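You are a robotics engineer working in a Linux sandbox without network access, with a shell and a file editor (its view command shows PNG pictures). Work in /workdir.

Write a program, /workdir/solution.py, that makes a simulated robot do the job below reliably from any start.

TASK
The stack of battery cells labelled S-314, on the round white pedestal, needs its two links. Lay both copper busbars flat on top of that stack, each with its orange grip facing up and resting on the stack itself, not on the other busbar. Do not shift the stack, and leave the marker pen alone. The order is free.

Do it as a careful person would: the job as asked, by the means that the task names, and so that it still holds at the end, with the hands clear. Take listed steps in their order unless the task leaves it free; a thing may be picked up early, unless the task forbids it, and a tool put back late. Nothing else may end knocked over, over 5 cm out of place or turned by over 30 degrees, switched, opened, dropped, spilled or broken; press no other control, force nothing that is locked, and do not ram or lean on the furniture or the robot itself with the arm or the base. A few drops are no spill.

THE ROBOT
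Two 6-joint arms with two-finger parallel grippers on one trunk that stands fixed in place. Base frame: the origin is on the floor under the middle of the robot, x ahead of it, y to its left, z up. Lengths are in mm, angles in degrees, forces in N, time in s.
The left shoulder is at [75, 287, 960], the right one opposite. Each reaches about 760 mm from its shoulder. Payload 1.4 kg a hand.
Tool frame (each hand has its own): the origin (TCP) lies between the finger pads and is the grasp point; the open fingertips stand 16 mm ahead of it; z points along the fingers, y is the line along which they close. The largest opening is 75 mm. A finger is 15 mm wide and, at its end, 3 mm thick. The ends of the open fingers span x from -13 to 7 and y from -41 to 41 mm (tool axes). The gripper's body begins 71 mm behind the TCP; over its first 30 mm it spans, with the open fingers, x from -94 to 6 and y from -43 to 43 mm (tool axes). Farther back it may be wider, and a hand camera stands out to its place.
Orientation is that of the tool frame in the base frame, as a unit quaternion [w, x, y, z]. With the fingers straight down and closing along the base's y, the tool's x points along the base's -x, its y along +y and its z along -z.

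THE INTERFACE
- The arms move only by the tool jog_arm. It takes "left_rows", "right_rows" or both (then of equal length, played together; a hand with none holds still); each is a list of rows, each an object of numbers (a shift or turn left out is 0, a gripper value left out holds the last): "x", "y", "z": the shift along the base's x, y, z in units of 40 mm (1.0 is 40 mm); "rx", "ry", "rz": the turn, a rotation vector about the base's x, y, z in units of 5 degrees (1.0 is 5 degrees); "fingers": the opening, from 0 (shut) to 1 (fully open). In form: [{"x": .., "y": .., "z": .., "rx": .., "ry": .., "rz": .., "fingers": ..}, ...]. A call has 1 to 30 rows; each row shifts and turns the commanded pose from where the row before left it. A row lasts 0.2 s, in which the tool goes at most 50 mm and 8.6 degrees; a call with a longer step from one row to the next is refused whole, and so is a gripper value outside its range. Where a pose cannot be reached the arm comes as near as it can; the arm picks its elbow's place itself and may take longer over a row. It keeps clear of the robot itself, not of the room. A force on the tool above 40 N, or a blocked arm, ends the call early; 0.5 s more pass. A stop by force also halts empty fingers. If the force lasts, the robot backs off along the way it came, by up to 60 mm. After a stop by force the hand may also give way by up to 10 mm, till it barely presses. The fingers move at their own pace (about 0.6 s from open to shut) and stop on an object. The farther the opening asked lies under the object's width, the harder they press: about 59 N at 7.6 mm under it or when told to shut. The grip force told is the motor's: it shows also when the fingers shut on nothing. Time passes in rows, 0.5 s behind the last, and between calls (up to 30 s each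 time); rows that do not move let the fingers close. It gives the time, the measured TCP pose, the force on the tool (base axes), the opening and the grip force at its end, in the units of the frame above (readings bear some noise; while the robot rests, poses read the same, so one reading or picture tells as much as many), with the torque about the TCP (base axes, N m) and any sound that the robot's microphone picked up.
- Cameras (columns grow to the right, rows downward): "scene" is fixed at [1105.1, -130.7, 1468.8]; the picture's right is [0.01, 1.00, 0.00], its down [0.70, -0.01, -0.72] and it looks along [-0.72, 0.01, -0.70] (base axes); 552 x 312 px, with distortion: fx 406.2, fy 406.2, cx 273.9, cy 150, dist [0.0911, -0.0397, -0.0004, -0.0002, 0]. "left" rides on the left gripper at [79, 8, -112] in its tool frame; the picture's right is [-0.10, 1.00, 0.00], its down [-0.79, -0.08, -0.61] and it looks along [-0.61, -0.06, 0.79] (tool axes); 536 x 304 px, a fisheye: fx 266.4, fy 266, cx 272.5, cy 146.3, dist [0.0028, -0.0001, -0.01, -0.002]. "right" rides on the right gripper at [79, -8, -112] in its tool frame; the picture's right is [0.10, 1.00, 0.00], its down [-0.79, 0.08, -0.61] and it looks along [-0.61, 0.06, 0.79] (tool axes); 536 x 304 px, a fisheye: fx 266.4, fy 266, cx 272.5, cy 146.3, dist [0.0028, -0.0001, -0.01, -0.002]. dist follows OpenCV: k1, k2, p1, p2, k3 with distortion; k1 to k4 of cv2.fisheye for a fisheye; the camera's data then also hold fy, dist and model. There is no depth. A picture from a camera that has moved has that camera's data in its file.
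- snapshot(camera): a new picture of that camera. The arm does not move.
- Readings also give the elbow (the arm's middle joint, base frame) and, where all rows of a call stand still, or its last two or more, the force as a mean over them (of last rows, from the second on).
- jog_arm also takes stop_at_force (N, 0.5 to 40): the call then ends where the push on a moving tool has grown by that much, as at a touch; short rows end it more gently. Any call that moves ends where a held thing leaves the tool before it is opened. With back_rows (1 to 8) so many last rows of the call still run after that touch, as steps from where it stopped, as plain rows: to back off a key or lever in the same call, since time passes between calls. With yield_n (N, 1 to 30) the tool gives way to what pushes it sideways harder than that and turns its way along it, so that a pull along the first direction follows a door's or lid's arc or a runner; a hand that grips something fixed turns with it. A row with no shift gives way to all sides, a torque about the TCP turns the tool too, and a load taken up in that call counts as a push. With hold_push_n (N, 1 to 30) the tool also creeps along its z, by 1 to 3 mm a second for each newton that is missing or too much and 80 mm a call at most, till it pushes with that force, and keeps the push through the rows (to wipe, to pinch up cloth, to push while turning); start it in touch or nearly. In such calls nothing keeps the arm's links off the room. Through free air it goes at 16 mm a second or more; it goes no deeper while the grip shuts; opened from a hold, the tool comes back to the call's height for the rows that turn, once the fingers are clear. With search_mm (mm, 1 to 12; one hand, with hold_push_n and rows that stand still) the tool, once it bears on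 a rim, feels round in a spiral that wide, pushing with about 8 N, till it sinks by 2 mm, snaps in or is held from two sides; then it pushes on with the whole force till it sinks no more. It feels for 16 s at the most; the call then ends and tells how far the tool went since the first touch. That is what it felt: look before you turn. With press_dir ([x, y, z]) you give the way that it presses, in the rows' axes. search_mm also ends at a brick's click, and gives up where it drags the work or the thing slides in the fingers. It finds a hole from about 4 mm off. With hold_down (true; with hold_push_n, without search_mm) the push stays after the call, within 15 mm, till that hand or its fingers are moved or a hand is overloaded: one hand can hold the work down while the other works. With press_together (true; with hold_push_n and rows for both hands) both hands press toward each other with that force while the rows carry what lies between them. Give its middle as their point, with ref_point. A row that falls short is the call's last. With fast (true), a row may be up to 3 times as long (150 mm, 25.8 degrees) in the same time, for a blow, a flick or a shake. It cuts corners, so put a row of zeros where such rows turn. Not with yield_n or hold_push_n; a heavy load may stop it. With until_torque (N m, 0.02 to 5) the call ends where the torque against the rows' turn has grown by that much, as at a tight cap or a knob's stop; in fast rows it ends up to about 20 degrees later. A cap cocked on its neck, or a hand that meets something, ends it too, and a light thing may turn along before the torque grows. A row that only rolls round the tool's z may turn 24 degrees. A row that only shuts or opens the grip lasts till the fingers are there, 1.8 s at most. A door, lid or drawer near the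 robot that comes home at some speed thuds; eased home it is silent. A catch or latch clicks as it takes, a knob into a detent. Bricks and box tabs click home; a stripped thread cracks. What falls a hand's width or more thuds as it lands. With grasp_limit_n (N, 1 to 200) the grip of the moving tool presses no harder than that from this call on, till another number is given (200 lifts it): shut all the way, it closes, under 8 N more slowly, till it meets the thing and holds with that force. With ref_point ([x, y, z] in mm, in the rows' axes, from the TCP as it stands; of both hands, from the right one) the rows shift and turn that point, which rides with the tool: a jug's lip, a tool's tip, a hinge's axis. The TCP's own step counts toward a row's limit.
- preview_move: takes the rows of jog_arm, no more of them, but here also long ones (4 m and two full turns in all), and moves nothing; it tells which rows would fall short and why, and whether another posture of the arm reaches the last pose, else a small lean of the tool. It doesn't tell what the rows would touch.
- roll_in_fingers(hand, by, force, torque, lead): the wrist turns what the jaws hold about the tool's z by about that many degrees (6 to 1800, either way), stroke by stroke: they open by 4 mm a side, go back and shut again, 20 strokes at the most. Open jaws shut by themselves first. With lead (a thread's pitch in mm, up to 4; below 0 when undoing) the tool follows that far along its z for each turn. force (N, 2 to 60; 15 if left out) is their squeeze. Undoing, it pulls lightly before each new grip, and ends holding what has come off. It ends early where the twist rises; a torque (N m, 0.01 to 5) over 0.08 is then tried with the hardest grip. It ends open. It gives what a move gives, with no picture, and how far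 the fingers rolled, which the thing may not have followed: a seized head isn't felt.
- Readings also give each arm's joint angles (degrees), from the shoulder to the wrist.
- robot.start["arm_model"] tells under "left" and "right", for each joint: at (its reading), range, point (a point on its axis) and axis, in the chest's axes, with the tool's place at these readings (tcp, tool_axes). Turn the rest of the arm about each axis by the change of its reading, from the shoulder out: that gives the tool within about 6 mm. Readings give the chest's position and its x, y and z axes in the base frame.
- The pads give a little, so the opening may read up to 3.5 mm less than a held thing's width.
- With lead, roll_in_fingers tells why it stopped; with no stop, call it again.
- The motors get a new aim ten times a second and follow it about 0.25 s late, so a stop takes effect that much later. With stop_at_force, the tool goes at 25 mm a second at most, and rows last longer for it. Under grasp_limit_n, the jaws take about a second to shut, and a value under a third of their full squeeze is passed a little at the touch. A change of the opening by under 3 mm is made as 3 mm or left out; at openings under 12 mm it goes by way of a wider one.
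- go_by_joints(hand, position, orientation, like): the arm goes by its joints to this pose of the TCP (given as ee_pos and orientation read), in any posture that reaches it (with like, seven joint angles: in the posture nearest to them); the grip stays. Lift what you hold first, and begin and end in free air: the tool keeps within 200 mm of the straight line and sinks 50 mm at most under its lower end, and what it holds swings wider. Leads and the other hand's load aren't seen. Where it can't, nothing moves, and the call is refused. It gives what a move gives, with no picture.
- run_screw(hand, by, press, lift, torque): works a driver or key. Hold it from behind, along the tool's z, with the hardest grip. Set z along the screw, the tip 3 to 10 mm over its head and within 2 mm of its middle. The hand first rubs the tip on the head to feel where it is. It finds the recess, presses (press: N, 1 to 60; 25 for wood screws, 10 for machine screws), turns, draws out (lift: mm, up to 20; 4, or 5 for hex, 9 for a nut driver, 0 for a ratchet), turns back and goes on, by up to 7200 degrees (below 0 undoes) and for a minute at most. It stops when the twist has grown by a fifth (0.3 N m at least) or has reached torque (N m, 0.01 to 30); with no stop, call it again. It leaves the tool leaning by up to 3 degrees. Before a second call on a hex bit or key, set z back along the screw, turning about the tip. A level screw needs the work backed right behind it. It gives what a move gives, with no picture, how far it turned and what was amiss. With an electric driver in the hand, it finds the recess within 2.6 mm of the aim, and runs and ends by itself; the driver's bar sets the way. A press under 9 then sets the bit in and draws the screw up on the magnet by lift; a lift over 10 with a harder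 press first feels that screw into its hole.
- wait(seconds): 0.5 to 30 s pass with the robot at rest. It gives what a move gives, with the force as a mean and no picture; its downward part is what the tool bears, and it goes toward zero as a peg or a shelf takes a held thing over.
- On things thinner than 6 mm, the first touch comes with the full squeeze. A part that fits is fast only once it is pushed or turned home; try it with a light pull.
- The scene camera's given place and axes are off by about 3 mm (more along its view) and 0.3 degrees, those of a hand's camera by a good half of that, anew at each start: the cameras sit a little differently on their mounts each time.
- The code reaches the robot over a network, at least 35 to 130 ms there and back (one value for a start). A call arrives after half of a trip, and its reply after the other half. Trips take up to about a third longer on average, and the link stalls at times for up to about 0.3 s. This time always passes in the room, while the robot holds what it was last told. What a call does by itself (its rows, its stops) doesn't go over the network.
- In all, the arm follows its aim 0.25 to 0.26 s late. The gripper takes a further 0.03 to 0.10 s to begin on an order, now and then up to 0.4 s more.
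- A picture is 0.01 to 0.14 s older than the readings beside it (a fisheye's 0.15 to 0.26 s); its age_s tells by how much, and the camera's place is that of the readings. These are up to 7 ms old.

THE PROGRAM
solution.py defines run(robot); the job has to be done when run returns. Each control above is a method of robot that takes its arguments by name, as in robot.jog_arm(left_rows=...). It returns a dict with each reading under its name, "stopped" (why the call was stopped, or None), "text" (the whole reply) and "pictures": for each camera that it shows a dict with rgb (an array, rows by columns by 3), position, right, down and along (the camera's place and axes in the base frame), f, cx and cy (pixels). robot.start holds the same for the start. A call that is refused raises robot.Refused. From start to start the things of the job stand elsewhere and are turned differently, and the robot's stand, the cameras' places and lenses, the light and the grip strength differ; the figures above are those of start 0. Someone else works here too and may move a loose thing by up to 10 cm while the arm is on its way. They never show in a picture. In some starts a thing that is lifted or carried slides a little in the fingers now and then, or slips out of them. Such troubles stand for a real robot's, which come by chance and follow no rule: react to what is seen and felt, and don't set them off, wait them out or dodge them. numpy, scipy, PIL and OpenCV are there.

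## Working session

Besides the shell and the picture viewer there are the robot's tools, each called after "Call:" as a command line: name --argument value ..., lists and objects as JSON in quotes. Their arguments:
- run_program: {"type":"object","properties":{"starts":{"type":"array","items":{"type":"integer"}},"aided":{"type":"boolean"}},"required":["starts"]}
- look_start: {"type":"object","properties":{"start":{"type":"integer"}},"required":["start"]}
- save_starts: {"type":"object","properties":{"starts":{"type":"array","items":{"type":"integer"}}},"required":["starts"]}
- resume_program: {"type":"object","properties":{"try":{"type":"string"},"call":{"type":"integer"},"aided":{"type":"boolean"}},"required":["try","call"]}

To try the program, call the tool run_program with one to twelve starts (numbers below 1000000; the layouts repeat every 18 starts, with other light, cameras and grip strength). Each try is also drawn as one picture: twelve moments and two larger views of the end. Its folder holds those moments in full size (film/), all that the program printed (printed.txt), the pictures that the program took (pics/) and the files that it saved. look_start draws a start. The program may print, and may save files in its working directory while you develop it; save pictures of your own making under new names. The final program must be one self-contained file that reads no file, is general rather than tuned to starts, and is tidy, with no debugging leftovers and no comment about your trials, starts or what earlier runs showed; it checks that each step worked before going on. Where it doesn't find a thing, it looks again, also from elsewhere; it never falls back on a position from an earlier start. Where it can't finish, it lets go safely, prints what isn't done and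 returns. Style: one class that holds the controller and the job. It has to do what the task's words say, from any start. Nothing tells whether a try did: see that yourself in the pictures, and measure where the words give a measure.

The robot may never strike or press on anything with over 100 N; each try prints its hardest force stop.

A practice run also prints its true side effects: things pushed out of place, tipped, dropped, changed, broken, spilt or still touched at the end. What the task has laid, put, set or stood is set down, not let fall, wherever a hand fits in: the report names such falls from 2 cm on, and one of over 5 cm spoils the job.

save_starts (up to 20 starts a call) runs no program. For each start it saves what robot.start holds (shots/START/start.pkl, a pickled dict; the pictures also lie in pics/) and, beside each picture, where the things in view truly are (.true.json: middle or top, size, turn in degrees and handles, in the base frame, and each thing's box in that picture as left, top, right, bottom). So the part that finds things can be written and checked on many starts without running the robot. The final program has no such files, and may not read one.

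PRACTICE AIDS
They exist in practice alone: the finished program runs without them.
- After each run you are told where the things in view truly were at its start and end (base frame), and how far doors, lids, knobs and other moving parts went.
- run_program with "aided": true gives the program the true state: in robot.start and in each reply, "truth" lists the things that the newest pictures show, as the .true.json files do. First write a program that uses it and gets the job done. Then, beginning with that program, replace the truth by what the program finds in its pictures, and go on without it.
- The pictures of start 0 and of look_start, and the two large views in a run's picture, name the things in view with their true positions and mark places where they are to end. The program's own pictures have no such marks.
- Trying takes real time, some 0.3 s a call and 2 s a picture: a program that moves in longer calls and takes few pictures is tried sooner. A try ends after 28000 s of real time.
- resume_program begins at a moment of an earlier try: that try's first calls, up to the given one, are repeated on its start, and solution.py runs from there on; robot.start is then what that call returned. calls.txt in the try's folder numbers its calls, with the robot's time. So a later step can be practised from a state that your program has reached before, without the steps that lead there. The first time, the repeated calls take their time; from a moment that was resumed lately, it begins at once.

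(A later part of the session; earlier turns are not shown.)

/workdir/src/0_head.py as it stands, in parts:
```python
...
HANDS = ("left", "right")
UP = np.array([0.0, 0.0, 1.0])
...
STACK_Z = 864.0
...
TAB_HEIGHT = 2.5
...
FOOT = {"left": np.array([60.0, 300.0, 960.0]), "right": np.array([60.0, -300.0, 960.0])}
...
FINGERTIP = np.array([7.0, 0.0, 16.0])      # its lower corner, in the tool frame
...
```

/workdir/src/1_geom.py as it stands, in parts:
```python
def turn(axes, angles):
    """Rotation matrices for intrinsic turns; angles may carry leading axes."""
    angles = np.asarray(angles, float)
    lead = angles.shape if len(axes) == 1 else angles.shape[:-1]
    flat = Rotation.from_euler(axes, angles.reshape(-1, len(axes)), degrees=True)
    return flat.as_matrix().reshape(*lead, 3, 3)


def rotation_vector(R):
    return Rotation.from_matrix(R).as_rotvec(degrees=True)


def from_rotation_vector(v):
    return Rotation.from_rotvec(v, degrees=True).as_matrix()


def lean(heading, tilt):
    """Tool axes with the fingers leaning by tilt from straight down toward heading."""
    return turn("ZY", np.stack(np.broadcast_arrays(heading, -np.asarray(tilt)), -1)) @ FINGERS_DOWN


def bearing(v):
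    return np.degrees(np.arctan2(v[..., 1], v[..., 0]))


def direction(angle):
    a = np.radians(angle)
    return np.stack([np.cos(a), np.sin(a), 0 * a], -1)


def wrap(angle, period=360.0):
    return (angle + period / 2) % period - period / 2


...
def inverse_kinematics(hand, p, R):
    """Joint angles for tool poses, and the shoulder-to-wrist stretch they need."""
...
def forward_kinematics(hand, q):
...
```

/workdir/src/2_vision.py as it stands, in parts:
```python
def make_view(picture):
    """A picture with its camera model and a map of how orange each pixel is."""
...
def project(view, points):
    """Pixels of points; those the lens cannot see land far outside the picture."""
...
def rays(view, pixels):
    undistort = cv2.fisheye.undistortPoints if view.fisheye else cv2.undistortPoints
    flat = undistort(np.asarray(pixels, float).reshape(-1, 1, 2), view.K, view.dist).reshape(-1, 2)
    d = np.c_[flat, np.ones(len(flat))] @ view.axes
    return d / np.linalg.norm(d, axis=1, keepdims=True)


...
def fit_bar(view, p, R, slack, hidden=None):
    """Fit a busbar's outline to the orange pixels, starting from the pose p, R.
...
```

```bash
cd /workdir; cat > dev/e5.py <<'E'
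import pickle
np.set_printoptions(precision=1,suppress=True,linewidth=200)
class X:
    def __init__(self, robot):
        self.robot=robot;self.state=robot.start;self.log=[]
        self.aim={h:self.pose(h) for h in HANDS};self.sense={h:np.zeros(6) for h in HANDS}
    def pose(self, hand):
        w, x, y, z = self.state[hand + "_orientation"]
        return np.array(self.state[hand + "_ee_pos"], float), Rotation.from_quat([x, y, z, w]).as_matrix()
    @staticmethod
    def dead_band(q):
        return np.array([0.2, max(0.5, 0.3 + 0.85 * np.sin(np.radians(q[1]))), 0.5, 0.5, 0.3, 0.3])
    def move(self, hand, *poses, step=30.0, fine=False, fingers=None, rest=1):
        p, R = self.pose(hand)
        q = inverse_kinematics(hand, p, R)[0]
        aim, sense = self.aim[hand], self.sense[hand]
        trim = inverse_kinematics(hand, *aim)[0] - q - sense * self.dead_band(q) if fine else 0.0
        rows = []
        for goal_p, goal_R in poses:
            shift, spin = goal_p - p, rotation_vector(goal_R @ R.T)
            count = int(max(np.linalg.norm(shift) / step, np.linalg.norm(spin) / 6.0)) + 1
            for part in np.arange(1, count + 1) / count:
                before, q = q, inverse_kinematics(hand, p + part * shift, from_rotation_vector(part * spin) @ R)[0]
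                sense = np.clip(sense + (q - before) / 0.15, -1, 1)
                last, aim = aim, forward_kinematics(hand, q + sense * self.dead_band(q) + trim)
                row = np.r_[(aim[0] - last[0]) / 40, rotation_vector(aim[1] @ last[1].T) / 5]
                pieces = int(max(np.linalg.norm(row[:3]) / 1.2, np.linalg.norm(row[3:]) / 1.65)) + 1
                rows += [dict(zip(("x", "y", "z", "rx", "ry", "rz"), (row / pieces).tolist())) for _ in range(pieces)]
            p, R = goal_p, goal_R
        rows += [{"x": 0.0} for _ in range(rest)]
        if fingers is not None: rows[0]['fingers']=fingers/75
        self.aim[hand], self.sense[hand] = aim, sense
        for first in range(0, len(rows), 30):
            self.state = self.robot.jog_arm(**{hand + "_rows": rows[first:first + 30]})
            if self.state["stopped"]:
                print('STOP',self.state['stopped'])
                self.aim[hand], self.sense[hand] = self.pose(hand), np.zeros(6)
                return False
        pp,RR=self.pose(hand);print('  mv',f"t={self.state['time']}",p,'err',pp-p,rotation_vector(RR@R.T),'Fz',self.state[hand+'_contact_force'][2],'w',self.state[hand+'_gripper_width'],self.tb())
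        return True
    def tb(self):
        t=[x for x in self.state['truth'] if 'bus' in x['name']][self.k];return t['centre'],t['yaw'],t['tilt'],t['foot_top_z']
    def fingers(self,hand,w,**k):
        self.state=self.robot.jog_arm(**{hand+'_rows':[{'fingers':w/75}]},**k);print('  fingers',self.state[hand+'_gripper_width'],self.state[hand+'_grip_force'],self.tb())
    def look(self,c):
        r=self.robot.snapshot(camera=c);self.log.append((c,r,self.state));return make_view(r['pictures'][c])
    def sight(self,hand,p,R,seed):
        v=self.look(hand)
        if seed:
            n,lab,stats,cen=cv2.connectedComponentsWithStats((v.orange>0.9).astype(np.uint8))
            ok=[i for i in range(1,n) if stats[i,4]>150];px=project(v,p+7*UP)
            i=min(ok,key=lambda i:np.linalg.norm(cen[i]-px));p=v.position+rays(v,cen[i])[0]*np.linalg.norm(p+7*UP-v.position)-7*UP
        f=fit_bar(v,p,R,[25,25,25,4,4,8],v.grey<.3*v.level)
        return f
    def pick(self,hand,P,yaw,head,end,tilt=45):
        R=lean(head,tilt);Rb=turn('Z',yaw);e=direction(head)
        rel=-R@FINGERTIP+UP*(TAB_HEIGHT if end else 0)
        self.move(hand,(P+rel-50*e+140*UP,R),(P+rel-50*e+42*UP,R),fingers=66 if end else 52)
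        f=self.sight(hand,P,Rb,True)
        for off in (-10*e+20*UP,-2*UP,None):
            p0,R0=self.pose(hand);E=f.R@Rb.T
            true_rel=E.T@(p0-f.p)
            print('  fit',f.p-P,rotation_vector(E),f'{f.misfit:.2f} {f.seen:.2f}','tip off',(true_rel+E.T@R0@FINGERTIP)@turn('Z',head))
            if off is None: break
            d=rel+off-true_rel
            self.move(hand,(p0+d,E@R),step=10,fine=True)
            p1=self.pose(hand)[0]
            f=self.sight(hand,f.p+(p1-p0)-E@(p1-p0),f.R,False)
        self.fingers(hand,0)
        p0,R0=self.pose(hand)
        if not self.move(hand,(p0+UP*40,R0),step=10) or self.state[hand+'_gripper_width']<15: return None
        p1,R1=self.pose(hand)
        f=self.sight(hand,p1+R1@R0.T@(f.p-p0),R1@R0.T@f.R,False)
        print('  held',(f.p-p1)@R1,rotation_vector(R1.T@f.R@Rb.T@R),f'{f.misfit:.2f} {f.seen:.2f}')
        return f
def run(robot):
    c=X(robot);hand='right'
    T=robot.start['truth'];st=[t for t in T if 'stack' in t['name']][0];S=np.array(st['centre'])
    for k in(0,1):
        c.k=k
        for attempt in range(3):
            c.look('scene');t=[x for x in c.log[-1][1]['truth'] if 'bus' in x['name']][k]
            P=np.array(t['centre'])-7*UP;rad=bearing(P-FOOT[hand])
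            opts=[(abs(wrap(t['yaw']+90*i-rad)),wrap(t['yaw']+90*i),i%2) for i in range(4)]
            _,head,end=min(opts);print('PICK',k,'end' if end else 'side',head)
            f=c.pick(hand,P,t['yaw'],head,end)
            if f: break
        if not f: continue
        p,R=c.pose(hand);rad=bearing(S-FOOT[hand]);h2=min([(abs(wrap(st['yaw']+90*i-rad)),wrap(st['yaw']+90*i)) for i in range(4)])[1]
        R2=lean(h2,45 if k==0 else 70);e=direction(h2);s=direction(h2+90)
        goal=np.array([S[0],S[1],STACK_Z])-R2@FINGERTIP+(e*(5 if k==0 else -45) if end else -e*15+s*(-25 if k==0 else 25))
        if not c.move(hand,(np.r_[p[:2],930],R),(goal+50*UP,R2)): continue
        c.look('scene');c.look(hand)
        for dz in (25,15,8,0,-8,-16): c.move(hand,(goal+dz*UP,R2),step=8)
        c.look('scene');c.look(hand)
        c.fingers(hand,60 if end else 42)
        p,R=c.pose(hand);c.move(hand,(p+35*UP-10*e,R),(p+60*UP-120*e,lean(h2,45)))
    c.look('scene')
    pickle.dump(c.log,open('log.pkl','wb'))
E
cat src/0_head.py src/1_geom.py src/2_vision.py dev/e5.py > solution.py
```

```text
(no output)
```

Call:
run_program --starts '[15,33]' --aided true

```text
start 15: the program crashed; ended at 15 s after 14 calls; force stops 0; side effects: busbar was dropped, not set down; copper busbar was let fall 10 cm into its place; picture: runs/007_start15/film.png
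truly, at the start (base frame, mm): copper busbar middle [509.0, -71.0, 777.0], turned -100.0 degrees; cell stack middle [678.0, -141.0, 818.0], turned 126.0 degrees; copper busbar middle [445.0, 72.0, 777.0], turned 94.0 degrees
truly, at the end (base frame, mm): copper busbar middle [451.0, -60.0, 777.0], turned -115.0 degrees; cell stack middle [678.0, -141.0, 818.0], turned 126.0 degrees; copper busbar middle [445.0, 72.0, 777.0], turned 94.0 degrees; marker pen middle [657.0, 91.0, 779.0], turned -135.0 degrees
PICK 0 end -10.0
  mv t=3.3 [453.5 -61.2 830.8] err [-0.4 -0.1 -1.2] [ 0.4 -0.  -0.2] Fz 2.0 w 66.1 ([509.0, -71.0, 777.0], -100.0, 0, [770.0, 784.0])
  fit [  7.9  -5.  -11.5] [0.7 5.6 0.2] 0.05 1.00 tip off [-64.1   3.5  48.8]
  mv t=5.6 [507.3 -74.3 804. ] err [-0.4 -1.3 -0.9] [-0.5  0.1  0.1] Fz 0.8 w 66.1 ([509.0, -71.0, 777.0], -100.0, 0, [770.0, 784.0])
  fit [ 9.1 -5.7 -8.4] [ 1.3  6.2 -0.2] 0.06 0.98 tip off [-9.2 -1.  23.9]
  mv t=7.2 [516.3 -76.4 779.8] err [2.2 3.1 2.7] [ 0.2 -0.4  0. ] Fz 0.8 w 66.1 ([511.0, -70.0, 777.0], -101.0, 0, [770.0, 784.0])
  fit [10.7 -4.8 -7.6] [ 1.1  5.  -0.4] 0.09 0.96 tip off [2.7 2.4 3.5]
  fingers 42.8 57.9 ([511.0, -67.0, 777.0], -100.0, 0, [770.0, 784.0])
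  mv t=10.7 [519.4 -73.8 822.8] err [-1.9 -1.3 -4.7] [-0.5  0.9 -0.1] Fz -2.9 w 42.8 ([509.0, -69.0, 812.0], -100.0, 1, [804.0, 820.0])
  held [11.7  0.6 16.4] [ 0.4  2.3 -0.2] 0.08 0.96
STOP stopped in row 6 (right hand): the held thing left the tool; the commanded pose is now the measured one
PICK 1 end 4.0
  mv t=14.7 [388.8  68.1 830.8] err [ 72.4 -73.4  95.4] [ 0.4  2.6 -4.5] Fz 0.7 w 66.4 ([445.0, 72.0, 777.0], 94.0, 0, [770.0, 784.0])
Traceback (most recent call last):
  File "solution.py", line 478, in run
    f=c.pick(hand,P,t['yaw'],head,end)
  File "solution.py", line 451, in pick
    f=self.sight(hand,P,Rb,True)
  File "solution.py", line 444, in sight
    i=min(ok,key=lambda i:np.linalg.norm(cen[i]-px));p=v.position+rays(v,cen[i])[0]*np.linalg.norm(p+7*UP-v.position)-7*UP
ValueError: min() iterable argument is empty

start 33: the program crashed; ended at 35 s after 30 calls; force stops 0; side effects: stack is still touched; picture: runs/007_start33/film.png
truly, at the start (base frame, mm): copper busbar middle [509.0, -71.0, 777.0], turned -100.0 degrees; cell stack middle [678.0, -141.0, 818.0], turned 126.0 degrees; copper busbar middle [445.0, 72.0, 777.0], turned 94.0 degrees
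truly, at the end (base frame, mm): copper busbar middle [686.0, -135.0, 873.0], turned -54.0 degrees; cell stack middle [678.0, -141.0, 818.0], turned 126.0 degrees; copper busbar middle [445.0, 72.0, 777.0], turned 94.0 degrees; marker pen middle [657.0, 91.0, 779.0], turned -135.0 degrees
5.0, 777.0], -99.0, 0, [770.0, 784.0])
  mv t=10.6 [516.1 -70.9 822.9] err [-2.  -2.2 -3.6] [-0.4  0.8 -0.4] Fz -2.2 w 42.9 ([510.0, -67.0, 813.0], -99.0, 1, [805.0, 820.0])
  held [13.8  3.6 17.4] [-1.   3.2 -1.4] 0.12 0.96
  mv t=14.0 [ 676.9 -141.8  930.3] err [ -8.1  -3.2 -18.5] [-0.9  2.9 -0.6] Fz -0.4 w 42.9 ([682.0, -138.0, 938.0], -54.0, 7, [926.0, 949.0])
  mv t=15.4 [ 676.9 -141.8  905.3] err [ 6.5  0.3 31.1] [ 0.6 -4.  -0.3] Fz 1.2 w 42.9 ([681.0, -138.0, 933.0], -54.0, 10, [920.0, 947.0])
  mv t=17.4 [ 676.9 -141.8  895.3] err [ -1.6  -1.6 -11.3] [-0.3  1.3 -0. ] Fz 1.8 w 42.9 ([672.0, -140.0, 876.0], -53.0, 5, [866.0, 887.0])
  mv t=18.4 [ 676.9 -141.8  888.3] err [-2.  -0.4 -3.8] [-0.1  0.7 -0. ] Fz -0.5 w 42.9 ([672.0, -140.0, 877.0], -53.0, 5, [866.0, 887.0])
  mv t=19.4 [ 676.9 -141.8  880.3] err [ 0.4 -0.3  4. ] [ 0.  -0.2  0. ] Fz -0.8 w 42.9 ([675.0, -139.0, 877.0], -53.0, 6, [866.0, 888.0])
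  mv t=20.6 [ 676.9 -141.8  872.3] err [ 4.4  0.6 11.4] [ 0.5 -1.8  0.2] Fz 4.1 w 42.9 ([679.0, -137.0, 878.0], -53.0, 8, [866.0, 890.0])
  mv t=22.0 [ 676.9 -141.8  864.3] err [10.5  4.3 18.5] [ 1.4 -3.3 -0.2] Fz 2.3 w 42.9 ([686.0, -135.0, 878.0], -54.0, 9, [866.0, 890.0])
  fingers 59.8 0.1 ([686.0, -135.0, 873.0], -54.0, 0, [866.0, 880.0])
  mv t=25.4 [ 589.5 -208.   938.6] err [3.9 0.6 1.6] [ 0.3 -0.8 -0.2] Fz 1.4 w 59.8 ([686.0, -135.0, 873.0], -54.0, 0, [866.0, 880.0])
PICK 1 end 4.0
  mv t=27.8 [388.8  68.1 830.8] err [ 64.7 -89.1 101. ] [ 0.2 -0.2  9.3] Fz -0.8 w 65.8 ([445.0, 72.0, 777.0], 94.0, 0, [770.0, 784.0])
  fit [ 192.6 -203.8   82.8] [ 6.   3.4 18.3] 0.35 0.61 tip off [-123.6  177.2   38.5]
  mv t=33.2 [ 579.9 -192.6  916.3] err [ 24.1  33.  -23.5] [-0.7 12.3 -2.1] Fz -0.4 w 65.8 ([445.0, 72.0, 777.0], 94.0, 0, [770.0, 784.0])
  fit [ 244.8 -205.2   84.4] [ 1.   4.7 28.3] 0.13 0.80 tip off [-84.9  26.7  14.2]
  mv t=35.0 [ 688.2 -178.7  878.5] err [-44.4  22.3  -5.5] [ 1.3  9.9 -6.7] Fz -0.1 w 65.8 ([445.0, 72.0, 777.0], 94.0, 0, [770.0, 784.0])
Traceback (most recent call last):
  File "solution.py", line 478, in run
    f=c.pick(hand,P,t['yaw'],head,end)
  File "solution.py", line 453, in pick
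    p0,R0=self.pose(hand);E=f.R@Rb.T
                            ^^^
AttributeError: 'NoneType' object has no attribute 'R'
```

```bash
cd /workdir && ls . src dev runs && cat src/0_head.py src/1_geom.py
```

```text
.:
dev
m0.png
m1.png
m2.png
pics
runs
shots
solution.py
src
start0

dev:
base.py
e2.py
e3.py
e4.py
e5.py
kin.py
kin0.py
mont.py
o1.py
t1.py
v0.py

runs:
002_start3
003_start15
005_start15
006_start15
006_start6
007_start15
007_start33

src:
0_head.py
1_geom.py
2_vision.py
"""Lay both copper busbars flat, grip up, on the cell stack on the pedestal.

The scene camera finds the pedestal, the stack, the busbars and the pen; the
hand cameras guide each grasp.  The stack can stand at the very end of the
arms' reach, so the hand works leaning forward, and a busbar that the placing
arm cannot take well is first set down where it can.

Lengths are in mm and angles in degrees.  A busbar's pose is that of the middle
of its underside, with x along it and z through its grip.
"""
from types import SimpleNamespace as Record

import cv2
import numpy as np
from scipy.spatial.transform import Rotation

HANDS = ("left", "right")
UP = np.array([0.0, 0.0, 1.0])

# The work.
PEDESTAL_Z = 770.0
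PEDESTAL_RINGS = (187.0, 265.0, 358.0)      # steel ring inside, outside, rim
STACK_Z = 864.0
STACK_HALF = np.array([75.0, 60.0])
PATTERN_Z = 863.0                           # height of the top's markings
BAR_HALF = np.array([45.0, 12.5])
GRIP_HALF = np.array([22.0, 12.5])
BAR_HEIGHT = 14.0
TAB_HEIGHT = 2.5

# The arms.  Joints: swing, shoulder, elbow, wrist pitch, wrist yaw, roll.
FOOT = {"left": np.array([60.0, 300.0, 960.0]), "right": np.array([60.0, -300.0, 960.0])}
SHOULDER_OUT, UPPER_ARM, FOREARM, FOREARM_KINK, WRIST_LINK = 20.0, 264.0, 252.24, 13.76, 74.0
WRIST_TO_TCP = np.array([44.0, 0.0, 166.3])
JOINT_LOW = np.array([-120.0, -60.0, 2.0, -85.0, -80.0, -112.0])
JOINT_HIGH = np.array([120.0, 115.0, 165.0, 86.0, 80.0, 112.0])
FINGERS_DOWN = np.diag([-1.0, 1.0, -1.0])
FINGERTIP = np.array([7.0, 0.0, 16.0])      # its lower corner, in the tool frame
FULL_OPENING = 75.0


def turn(axes, angles):
    """Rotation matrices for intrinsic turns; angles may carry leading axes."""
    angles = np.asarray(angles, float)
    lead = angles.shape if len(axes) == 1 else angles.shape[:-1]
    flat = Rotation.from_euler(axes, angles.reshape(-1, len(axes)), degrees=True)
    return flat.as_matrix().reshape(*lead, 3, 3)


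def rotation_vector(R):
    return Rotation.from_matrix(R).as_rotvec(degrees=True)


def from_rotation_vector(v):
    return Rotation.from_rotvec(v, degrees=True).as_matrix()


def lean(heading, tilt):
    """Tool axes with the fingers leaning by tilt from straight down toward heading."""
    return turn("ZY", np.stack(np.broadcast_arrays(heading, -np.asarray(tilt)), -1)) @ FINGERS_DOWN


def bearing(v):
    return np.degrees(np.arctan2(v[..., 1], v[..., 0]))


def direction(angle):
    a = np.radians(angle)
    return np.stack([np.cos(a), np.sin(a), 0 * a], -1)


def wrap(angle, period=360.0):
    return (angle + period / 2) % period - period / 2


def box(half_x, half_y, z0, z1):
    return np.array([[a * half_x, b * half_y, z] for a in (-1, 1) for b in (-1, 1) for z in (z0, z1)])


def box_distance(points, centre, yaw, half, top):
    """Signed distance of points from upright boxes that reach up to top."""
    d, e = points - centre, direction(yaw)
    u = np.abs(d[..., 0] * e[..., 0] + d[..., 1] * e[..., 1]) - half[0]
    v = np.abs(d[..., 1] * e[..., 0] - d[..., 0] * e[..., 1]) - half[1]
    w = points[..., 2] - top
    outside = np.sqrt(np.maximum(u, 0) ** 2 + np.maximum(v, 0) ** 2 + np.maximum(w, 0) ** 2)
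    return outside + np.minimum(np.maximum(np.maximum(u, v), w), 0)


def inverse_kinematics(hand, p, R):
    """Joint angles for tool poses, and the shoulder-to-wrist stretch they need."""
    wrist = p - R @ WRIST_TO_TCP - FOOT[hand]
    swing = bearing(wrist)
    Q = turn("Z", -swing) @ R @ FINGERS_DOWN
    pitch = np.arctan2(-Q[..., 0, 2], Q[..., 2, 2])
    yaw = np.arcsin(np.clip(-Q[..., 1, 2], -1, 1))
    roll = np.arctan2(Q[..., 1, 0], Q[..., 1, 1])
    out = np.hypot(wrist[..., 0], wrist[..., 1]) - SHOULDER_OUT - WRIST_LINK * np.sin(pitch)
    up = wrist[..., 2] + WRIST_LINK * np.cos(pitch)
    stretch = np.hypot(out, up)
    bend = np.arccos(np.clip((stretch ** 2 - UPPER_ARM ** 2 - FOREARM ** 2) / (2 * UPPER_ARM * FOREARM), -1, 0.9995))
    shoulder = np.arctan2(out, up) - np.arctan2(FOREARM * np.sin(bend), UPPER_ARM + FOREARM * np.cos(bend))
    shoulder, elbow, pitch = np.degrees(shoulder), np.degrees(bend) + FOREARM_KINK, np.degrees(pitch)
    joints = [swing, shoulder, elbow, 180 - pitch - shoulder - elbow, np.degrees(yaw), np.degrees(roll)]
    return np.stack(joints, -1), stretch


def forward_kinematics(hand, q):
    pitch = 180 - q[1] - q[2] - q[3]
    a = np.radians([q[1], q[1] + q[2] - FOREARM_KINK, 180 - pitch])
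    links = np.array([UPPER_ARM, FOREARM, WRIST_LINK])
    wrist = FOOT[hand] + (SHOULDER_OUT + links @ np.sin(a)) * direction(q[0]) + (links @ np.cos(a)) * UP
    R = turn("Z", q[0]) @ turn("YXZ", [-pitch, q[4], q[5]]) @ FINGERS_DOWN
    return wrist + R @ WRIST_TO_TCP, R


def reachable(hand, p, R, limit):
    q, stretch = inverse_kinematics(hand, p, R)
    return (stretch <= limit) & np.all((q >= JOINT_LOW) & (q <= JOINT_HIGH), -1)
```

```bash
cd /workdir && cat src/2_vision.py && cat dev/e5.py && cat dev/t1.py
```

```text
def make_view(picture):
    """A picture with its camera model and a map of how orange each pixel is."""
    u, _, vt = np.linalg.svd(np.array([picture["right"], picture["down"], picture["along"]], float))
    rgb = np.ascontiguousarray(picture["rgb"])[..., :3]
    light = rgb.astype(np.float32)
    grey = light.mean(2)
    neutral = light[(grey > np.median(grey)) & (light.max(2) < 250)]
    if len(neutral) > 100:
        light /= np.median(neutral / neutral.mean(1, keepdims=True), 0)
    level = np.percentile(grey, 85)
    r, g, b = np.log(light + 0.06 * level).transpose(2, 0, 1)
    return Record(
        rgb=rgb, grey=grey, level=level, orange=np.minimum(r - b, 3 * np.minimum(r - g, g - b)), blue=b - r,
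        position=np.array(picture["position"], float), axes=u @ vt,
        K=np.array([[picture["f"], 0, picture["cx"]], [0, picture.get("fy", picture["f"]), picture["cy"]], [0, 0, 1.0]]),
        dist=np.array(picture.get("dist", np.zeros(5)), float), fisheye=picture.get("model") == "fisheye")


def project(view, points):
    """Pixels of points; those the lens cannot see land far outside the picture."""
    x, y, z = np.moveaxis((points - view.position) @ view.axes.T, -1, 0)
    k, radius = view.dist, np.hypot(x, y) + 1e-9
    angle = np.arctan2(radius, z)
    if view.fisheye:
        s = angle ** 2
        gain = angle * (1 + s * (k[0] + s * (k[1] + s * (k[2] + s * k[3])))) / radius
        u, v = x * gain, y * gain
    else:
        x, y = x / np.maximum(z, 1e-6), y / np.maximum(z, 1e-6)
        s = x * x + y * y
        gain = 1 + s * (k[0] + s * (k[1] + s * k[4]))
        u = x * gain + 2 * k[2] * x * y + k[3] * (s + 2 * x * x)
        v = y * gain + 2 * k[3] * x * y + k[2] * (s + 2 * y * y)
    pixels = np.stack([u * view.K[0, 0] + view.K[0, 2], v * view.K[1, 1] + view.K[1, 2]], -1)
    return np.where((angle < (1.35 if view.fisheye else 0.85))[..., None], pixels, -1e4)


def in_picture(view, pixels, border=0.0):
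    height, width = view.grey.shape
    return np.all((pixels >= border) & (pixels <= np.array([width, height]) - 1 - border), -1)


def rays(view, pixels):
    undistort = cv2.fisheye.undistortPoints if view.fisheye else cv2.undistortPoints
    flat = undistort(np.asarray(pixels, float).reshape(-1, 1, 2), view.K, view.dist).reshape(-1, 2)
    d = np.c_[flat, np.ones(len(flat))] @ view.axes
    return d / np.linalg.norm(d, axis=1, keepdims=True)


def on_plane(view, pixels, z):
    """Where the rays of these pixels meet the level plane z."""
    d = rays(view, pixels)
    return view.position + d * ((z - view.position[2]) / np.minimum(d[:, 2], -1e-3))[:, None]


def sample(view, image, points):
    """The image's values at a 2-D array of points, and which of them are in view."""
    pixels = project(view, points).astype(np.float32)
    values = cv2.remap(image.astype(np.float32), pixels, None, cv2.INTER_LINEAR, borderMode=cv2.BORDER_REPLICATE)
    return values, in_picture(view, pixels)


def level_grid(centre, half, cell, z):
    steps = np.arange(-half, half + cell / 2, cell)
    x, y = np.meshgrid(centre[0] + steps, centre[1] + steps)
    return np.stack([x, y, np.full_like(x, z)], -1)


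def outline_mask(view, points):
    """The pixels that the convex hull of these points covers."""
    mask = np.zeros(view.grey.shape, np.uint8)
    pixels = project(view, points)
    pixels = pixels[pixels[:, 0] > -1e3]
    if len(pixels) > 2:
        cv2.fillConvexPoly(mask, cv2.convexHull(np.round(pixels).astype(np.int32)), 1)
    return mask > 0


def minimise(residuals, x, steps, rounds):
    """Damped Gauss-Newton with finite differences; gives the solution and its cost."""
    r, damping = residuals(x), 1e-3
    for _ in range(rounds):
        J = np.stack([residuals(x + d) - r for d in np.diag(steps)], 1)
        H, g = J.T @ J, J.T @ r
        for _ in range(5):
            move = -np.linalg.solve(H + np.diag(damping * np.diag(H) + 1e-9), g)
            trial = residuals(x + move * steps)
            if trial @ trial < r @ r:
                x, r, damping = x + move * steps, trial, damping / 5
                break
            damping *= 8
        else:
            break
        if np.abs(move).max() < 0.2:
            break
    return x, float(r @ r)


def find_pedestal(view):
    """The middle of the pedestal: edges vote for it at the radii of its circles."""
    cell = 4.0
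    grid = level_grid((700.0, 0.0), 700.0, cell, PEDESTAL_Z)
    image, seen = sample(view, np.log(view.grey + 10), grid)
    image = cv2.GaussianBlur(image, (0, 0), 1.2)
    gx, gy = cv2.Sobel(image, cv2.CV_32F, 1, 0), cv2.Sobel(image, cv2.CV_32F, 0, 1)
    strength = np.hypot(gx, gy) * cv2.erode(seen.astype(np.uint8), np.ones((7, 7)))
    rows, cols = np.nonzero(strength > 0.12)
    normal = np.c_[gx[rows, cols], gy[rows, cols]] / strength[rows, cols, None]
    score = np.ones_like(image)
    for radius, signs in zip(PEDESTAL_RINGS, ((1,), (-1,), (1, -1))):
        votes = np.zeros_like(image)
        for sign in signs:
            at = np.round(np.c_[cols, rows] + sign * normal * radius / cell).astype(int)
            at = at[np.all((at >= 0) & (at < len(image)), 1)]
            np.add.at(votes, (at[:, 1], at[:, 0]), 1)
        score *= cv2.GaussianBlur(votes, (0, 0), 2.0) + 0.2
    best = np.unravel_index(np.argmax(score), score.shape)
    return grid[best] if score[best] > 5 else None


def stack_pattern(u, v, soft):
    """Brightness (0 to 1) of the stack's top: terminals, links and vents on black."""
    def patch(cu, cv, half_u, half_v):
        return 0.5 - 0.5 * np.tanh(np.maximum(np.abs(u - cu) - half_u, np.abs(v - cv) - half_v) / soft)
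    patches = [(0, cv, 10.5, 6) for cv in (-40.5, -13.5, 13.5, 40.5)]
    patches += [(-55.5, -27, 11, 23), (-55.5, 27, 11, 23), (55.5, 0, 11, 23), (55.5, -40.5, 11, 9.5), (55.5, 40.5, 11, 9.5)]
    return np.max([patch(*p) for p in patches], 0)


def stack_image(view):
    """Brightness for matching the stack's top, and the pixels no busbar covers."""
    uncovered = cv2.dilate((view.orange > 0.3).astype(np.uint8), np.ones((3, 3))) == 0
    return np.minimum(view.rgb.min(2), 0.8 * view.level).astype(np.float32), uncovered


def fit_stack(view, p, yaw):
    """Refine the stack's place and turn; the result's score is a correlation."""
    image, uncovered = stack_image(view)
    u, v = np.meshgrid(np.arange(-70, 70.1, 2.0), np.arange(-50, 50.1, 2.0))
    flat = np.stack([u, v, 0 * u], -1)
    origin = np.array([p[0], p[1], PATTERN_Z])

    def points(x):
        return origin + [x[0], x[1], 0] + flat @ turn("Z", yaw + x[2]).T

    def normalised(a):
        a = a - a.mean()
        return a / (np.linalg.norm(a) + 1e-9)

    x, cost = np.zeros(3), 2.0
    for blur, soft in ((1.5, 4.0), (0.6, 2.0)):
        free, seen = sample(view, uncovered, points(x))
        use = seen & (free > 0.5)
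        if use.mean() < 0.3:
            return None
        smooth, wanted = cv2.GaussianBlur(image, (0, 0), blur), normalised(stack_pattern(u, v, soft)[use])
        x, cost = minimise(lambda x: normalised(sample(view, smooth, points(x))[0][use]) - wanted, x, np.full(3, 0.4), 12)
    return Record(p=np.array([p[0] + x[0], p[1] + x[1], STACK_Z]), yaw=wrap(yaw + x[2]), score=1 - cost / 2)


def find_stack(view, centre, radius):
    """Search a level picture of the top's height for the stack's pattern."""
    cell, half = 4.0, 22
    grid = level_grid(centre, radius + half * cell, cell, PATTERN_Z)
    image, uncovered = stack_image(view)
    image, seen = sample(view, cv2.GaussianBlur(image, (0, 0), 0.8), grid)
    seen = (seen & (sample(view, uncovered, grid)[0] > 0.5)).astype(np.float32)
    image = image / view.level * seen
    inner = grid[half:-half, half:-half]
    allowed = np.linalg.norm(inner[..., :2] - centre[:2], axis=-1) <= radius
    offsets = level_grid((0.0, 0.0), half * cell, cell, 0.0)
    found = []
    for yaw in range(0, 360, 6):
        u, v, _ = np.moveaxis(offsets @ turn("Z", yaw), -1, 0)
        inside = ((np.abs(u) < 72) & (np.abs(v) < 52)).astype(np.float32)
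        pattern = stack_pattern(u, v, 3.5).astype(np.float32) * inside
        n, a, aa, b, bb, ab = (cv2.matchTemplate(i, k, cv2.TM_CCORR) for i, k in (
            (seen, inside), (image, inside), (image ** 2, inside), (seen, pattern), (seen, pattern ** 2), (image, pattern)))
        n = np.maximum(n, 1)
        score = (ab - a * b / n) / np.sqrt(np.maximum((aa - a * a / n) * (bb - b * b / n), 0) + 1)
        score *= allowed * np.clip(n / inside.sum() / 0.6, 0, 1)
        best = np.unravel_index(np.argmax(score), score.shape)
        found.append((score[best], yaw, inner[best]))
    fits = [fit_stack(view, p, yaw) for _, yaw, p in sorted(found, key=lambda f: -f[0])[:5]]
    return max((f for f in fits if f is not None and f.score > 0.7), key=lambda f: f.score, default=None)


def stack_mask(view, stack):
    return outline_mask(view, stack.p + box(*STACK_HALF, PEDESTAL_Z - STACK_Z, 1) @ turn("Z", stack.yaw).T)


def find_pen(view, pedestal, stack):
    """Points along the marker pen, from its blue cap and, if seen, its blue end."""
    blue = cv2.GaussianBlur(view.blue, (0, 0), 0.7) > 0.4
    blue &= cv2.dilate(stack_mask(view, stack).astype(np.uint8), np.ones((7, 7))) == 0
    count, labels = cv2.connectedComponents(blue.astype(np.uint8))
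    blobs = [on_plane(view, np.argwhere(labels == i)[:, ::-1], PEDESTAL_Z + 10) for i in range(1, count)]
    blobs = [b for b in blobs if len(b) >= 5 and np.linalg.norm(b.mean(0) - pedestal) < PEDESTAL_RINGS[2] - 25]
    if not blobs:
        return None
    cap, *others = sorted(blobs, key=len, reverse=True)
    middle = cap.mean(0)
    for other in others:
        to_end = other.mean(0) - middle
        if 80 < np.linalg.norm(to_end) < 130:
            return middle + np.linspace(-0.15, 1, 12)[:, None] * to_end
    along = np.linalg.svd(cap - middle, full_matrices=False)[2][0]
    return middle + np.linspace(-105, 105, 21)[:, None] * along


PLATE_SHAPE = box(*BAR_HALF, 0, TAB_HEIGHT)
GRIP_SHAPE = np.vstack([box(*GRIP_HALF - (0, 1.2), 0, BAR_HEIGHT - 1.5), box(*GRIP_HALF - (1.2, 0), 0, BAR_HEIGHT - 1.5),
                        box(*GRIP_HALF - 2.5, 0, BAR_HEIGHT)])


def fit_bar(view, p, R, slack, hidden=None):
    """Fit a busbar's outline to the orange pixels, starting from the pose p, R.

    slack tells how far each of three shifts and three turns (base axes) may
    be expected to go; zero holds it.  Pixels in hidden count only if orange.
    """
    slack = np.asarray(slack, float)
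    free = slack > 0
    region = outline_mask(view, p + box(66, 34, -14, 28) @ R.T)
    size = view.K[0, 0] / np.linalg.norm(p - view.position)
    core = view.orange[region & (view.orange > 0.6)]
    if len(core) < 60 * size ** 2:
        return None
    strength = np.percentile(core, 70)
    ahead = (p - view.position) / np.linalg.norm(p - view.position)
    side = np.cross(ahead, view.axes[1])
    side /= np.linalg.norm(side)
    facing = np.array([side, np.cross(ahead, side), ahead])

    def flatten(vectors):
        c = vectors @ facing.T
        return (c[:, :2] / c[:, 2:] * view.K[0, 0]).astype(np.float32)

    def pose(x):
        full = np.zeros(6)
        full[free] = x
        return p + full[:3], from_rotation_vector(full[3:]) @ R

    def cover(corners, soft):
        hull = cv2.convexHull(flatten(corners - view.position))[:, 0]
        edge = np.roll(hull, -1, 0) - hull
        normal = edge[:, ::-1] * np.float32([1, -1]) / (np.linalg.norm(edge, axis=1, keepdims=True) + 1e-9)
        return 0.5 - 0.5 * np.tanh((normal @ spots.T - (normal * hull).sum(1)[:, None]).max(0) / soft)

    def differences(x, soft):
        at, axes = pose(x)
        grip = cover(at + GRIP_SHAPE @ axes.T, soft)
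        whole = np.maximum(grip, cover(at + PLATE_SHAPE @ axes.T, soft))
        return np.r_[(whole - is_bar) * counts, (grip - is_grip) * counts]

    x = np.zeros(free.sum())
    for soft in (max(4 * size, 2.0), max(1.5 * size, 1.2), 0.8):
        stride = max(1, int(soft / 1.5), int(size / 1.2))
        rows, cols = (stride * i for i in np.nonzero(region[::stride, ::stride]))
        spots = flatten(rays(view, np.c_[cols, rows]))
        value = view.orange[rows, cols] / strength
        is_bar, is_grip = np.clip((value - 0.08) / 0.2, 0, 1), np.clip((value - 0.5) / 0.3, 0, 1)
        counts = np.ones(len(rows)) if hidden is None else 1.0 - (hidden[rows, cols] & (is_bar < 0.5))
        prior = 2.0 * np.sqrt(size) / stride / slack[free]
        x, cost = minimise(lambda x: np.r_[differences(x, soft), prior * x], x, np.full(len(x), 0.2), 10)
    at, axes = pose(x)
    area = is_bar.sum() + is_grip.sum()
    whole_area = len(rows) and (cover(at + PLATE_SHAPE @ axes.T, soft) * counts).sum() * stride ** 2
    full_area = cv2.contourArea(cv2.convexHull(flatten(at + PLATE_SHAPE @ axes.T - view.position)))
    return Record(p=at, R=axes, yaw=float(bearing(axes[:, 0])), misfit=cost / max(area, 1.0),
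                  seen=whole_area / max(full_area, 1.0))
import pickle
np.set_printoptions(precision=1,suppress=True,linewidth=200)
class X:
    def __init__(self, robot):
        self.robot=robot;self.state=robot.start;self.log=[]
        self.aim={h:self.pose(h) for h in HANDS};self.sense={h:np.zeros(6) for h in HANDS}
    def pose(self, hand):
        w, x, y, z = self.state[hand + "_orientation"]
        return np.array(self.state[hand + "_ee_pos"], float), Rotation.from_quat([x, y, z, w]).as_matrix()
    @staticmethod
    def dead_band(q):
        return np.array([0.2, max(0.5, 0.3 + 0.85 * np.sin(np.radians(q[1]))), 0.5, 0.5, 0.3, 0.3])
    def move(self, hand, *poses, step=30.0, fine=False, fingers=None, rest=1):
        p, R = self.pose(hand)
        q = inverse_kinematics(hand, p, R)[0]
        aim, sense = self.aim[hand], self.sense[hand]
        trim = inverse_kinematics(hand, *aim)[0] - q - sense * self.dead_band(q) if fine else 0.0
        rows = []
        for goal_p, goal_R in poses:
            shift, spin = goal_p - p, rotation_vector(goal_R @ R.T)
            count = int(max(np.linalg.norm(shift) / step, np.linalg.norm(spin) / 6.0)) + 1
            for part in np.arange(1, count + 1) / count:
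                before, q = q, inverse_kinematics(hand, p + part * shift, from_rotation_vector(part * spin) @ R)[0]
                sense = np.clip(sense + (q - before) / 0.15, -1, 1)
                last, aim = aim, forward_kinematics(hand, q + sense * self.dead_band(q) + trim)
                row = np.r_[(aim[0] - last[0]) / 40, rotation_vector(aim[1] @ last[1].T) / 5]
                pieces = int(max(np.linalg.norm(row[:3]) / 1.2, np.linalg.norm(row[3:]) / 1.65)) + 1
                rows += [dict(zip(("x", "y", "z", "rx", "ry", "rz"), (row / pieces).tolist())) for _ in range(pieces)]
            p, R = goal_p, goal_R
        rows += [{"x": 0.0} for _ in range(rest)]
        if fingers is not None: rows[0]['fingers']=fingers/75
        self.aim[hand], self.sense[hand] = aim, sense
        for first in range(0, len(rows), 30):
            self.state = self.robot.jog_arm(**{hand + "_rows": rows[first:first + 30]})
            if self.state["stopped"]:
                print('STOP',self.state['stopped'])
                self.aim[hand], self.sense[hand] = self.pose(hand), np.zeros(6)
                return False
        pp,RR=self.pose(hand);print('  mv',f"t={self.state['time']}",p,'err',pp-p,rotation_vector(RR@R.T),'Fz',self.state[hand+'_contact_force'][2],'w',self.state[hand+'_gripper_width'],self.tb())
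        return True
    def tb(self):
        t=[x for x in self.state['truth'] if 'bus' in x['name']][self.k];return t['centre'],t['yaw'],t['tilt'],t['foot_top_z']
    def fingers(self,hand,w,**k):
        self.state=self.robot.jog_arm(**{hand+'_rows':[{'fingers':w/75}]},**k);print('  fingers',self.state[hand+'_gripper_width'],self.state[hand+'_grip_force'],self.tb())
    def look(self,c):
        r=self.robot.snapshot(camera=c);self.log.append((c,r,self.state));return make_view(r['pictures'][c])
    def sight(self,hand,p,R,seed):
        v=self.look(hand)
        if seed:
            n,lab,stats,cen=cv2.connectedComponentsWithStats((v.orange>0.9).astype(np.uint8))
            ok=[i for i in range(1,n) if stats[i,4]>150];px=project(v,p+7*UP)
            i=min(ok,key=lambda i:np.linalg.norm(cen[i]-px));p=v.position+rays(v,cen[i])[0]*np.linalg.norm(p+7*UP-v.position)-7*UP
        f=fit_bar(v,p,R,[25,25,25,4,4,8],v.grey<.3*v.level)
        return f
    def pick(self,hand,P,yaw,head,end,tilt=45):
        R=lean(head,tilt);Rb=turn('Z',yaw);e=direction(head)
        rel=-R@FINGERTIP+UP*(TAB_HEIGHT if end else 0)
        self.move(hand,(P+rel-50*e+140*UP,R),(P+rel-50*e+42*UP,R),fingers=66 if end else 52)
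        f=self.sight(hand,P,Rb,True)
        for off in (-10*e+20*UP,-2*UP,None):
            p0,R0=self.pose(hand);E=f.R@Rb.T
            true_rel=E.T@(p0-f.p)
            print('  fit',f.p-P,rotation_vector(E),f'{f.misfit:.2f} {f.seen:.2f}','tip off',(true_rel+E.T@R0@FINGERTIP)@turn('Z',head))
            if off is None: break
            d=rel+off-true_rel
            self.move(hand,(p0+d,E@R),step=10,fine=True)
            p1=self.pose(hand)[0]
            f=self.sight(hand,f.p+(p1-p0)-E@(p1-p0),f.R,False)
        self.fingers(hand,0)
        p0,R0=self.pose(hand)
        if not self.move(hand,(p0+UP*40,R0),step=10) or self.state[hand+'_gripper_width']<15: return None
        p1,R1=self.pose(hand)
        f=self.sight(hand,p1+R1@R0.T@(f.p-p0),R1@R0.T@f.R,False)
        print('  held',(f.p-p1)@R1,rotation_vector(R1.T@f.R@Rb.T@R),f'{f.misfit:.2f} {f.seen:.2f}')
        return f
def run(robot):
    c=X(robot);hand='right'
    T=robot.start['truth'];st=[t for t in T if 'stack' in t['name']][0];S=np.array(st['centre'])
    for k in(0,1):
        c.k=k
        for attempt in range(3):
            c.look('scene');t=[x for x in c.log[-1][1]['truth'] if 'bus' in x['name']][k]
            P=np.array(t['centre'])-7*UP;rad=bearing(P-FOOT[hand])
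            opts=[(abs(wrap(t['yaw']+90*i-rad)),wrap(t['yaw']+90*i),i%2) for i in range(4)]
            _,head,end=min(opts);print('PICK',k,'end' if end else 'side',head)
            f=c.pick(hand,P,t['yaw'],head,end)
            if f: break
        if not f: continue
        p,R=c.pose(hand);rad=bearing(S-FOOT[hand]);h2=min([(abs(wrap(st['yaw']+90*i-rad)),wrap(st['yaw']+90*i)) for i in range(4)])[1]
        R2=lean(h2,45 if k==0 else 70);e=direction(h2);s=direction(h2+90)
        goal=np.array([S[0],S[1],STACK_Z])-R2@FINGERTIP+(e*(5 if k==0 else -45) if end else -e*15+s*(-25 if k==0 else 25))
        if not c.move(hand,(np.r_[p[:2],930],R),(goal+50*UP,R2)): continue
        c.look('scene');c.look(hand)
        for dz in (25,15,8,0,-8,-16): c.move(hand,(goal+dz*UP,R2),step=8)
        c.look('scene');c.look(hand)
        c.fingers(hand,60 if end else 42)
        p,R=c.pose(hand);c.move(hand,(p+35*UP-10*e,R),(p+60*UP-120*e,lean(h2,45)))
    c.look('scene')
    pickle.dump(c.log,open('log.pkl','wb'))
import sys,pickle,json,time
exec(''.join(open(f'../src/{n}.py').read() for n in('0_head','1_geom','2_vision')))
np.set_printoptions(precision=1,suppress=True,linewidth=160)
for s in map(int,sys.argv[1:]):
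    d=pickle.load(open(f'../shots/{s}/start.pkl','rb'));v=make_view(d['pictures']['scene'])
    T=json.load(open(f'../shots/{s}/pics/000_scene.true.json'))['things'];t=[x for x in T if 'stack' in x['name']][0]
    t0=time.time();ped=find_pedestal(v);st=find_stack(v,ped,330);t1=time.time()
    pen=find_pen(v,ped,st)
    o=f'{s} ped {ped[:2]} st {st.p[:2]-t["centre"][:2]} {wrap(st.yaw-t["yaw"]):.1f} {st.score:.2f} pen {None if pen is None else (len(pen),pen.mean(0)[:2].round())}'
    for b in T:
        if 'bus' in b['name']:
            P=np.array(b['centre'])-[0,0,7];f=fit_bar(v,P+[4,-4,0],turn('Z',b['yaw']+15),[30,30,0,0,0,60],stack_mask(v,st))
            o+=' | None' if f is None else f' | {f.p[:2]-P[:2]} {wrap(f.yaw-b["yaw"]):.1f} {f.misfit:.2f} {f.seen:.2f}'
    print(o,f'{t1-t0:.1f} {time.time()-t1:.1f}')
```

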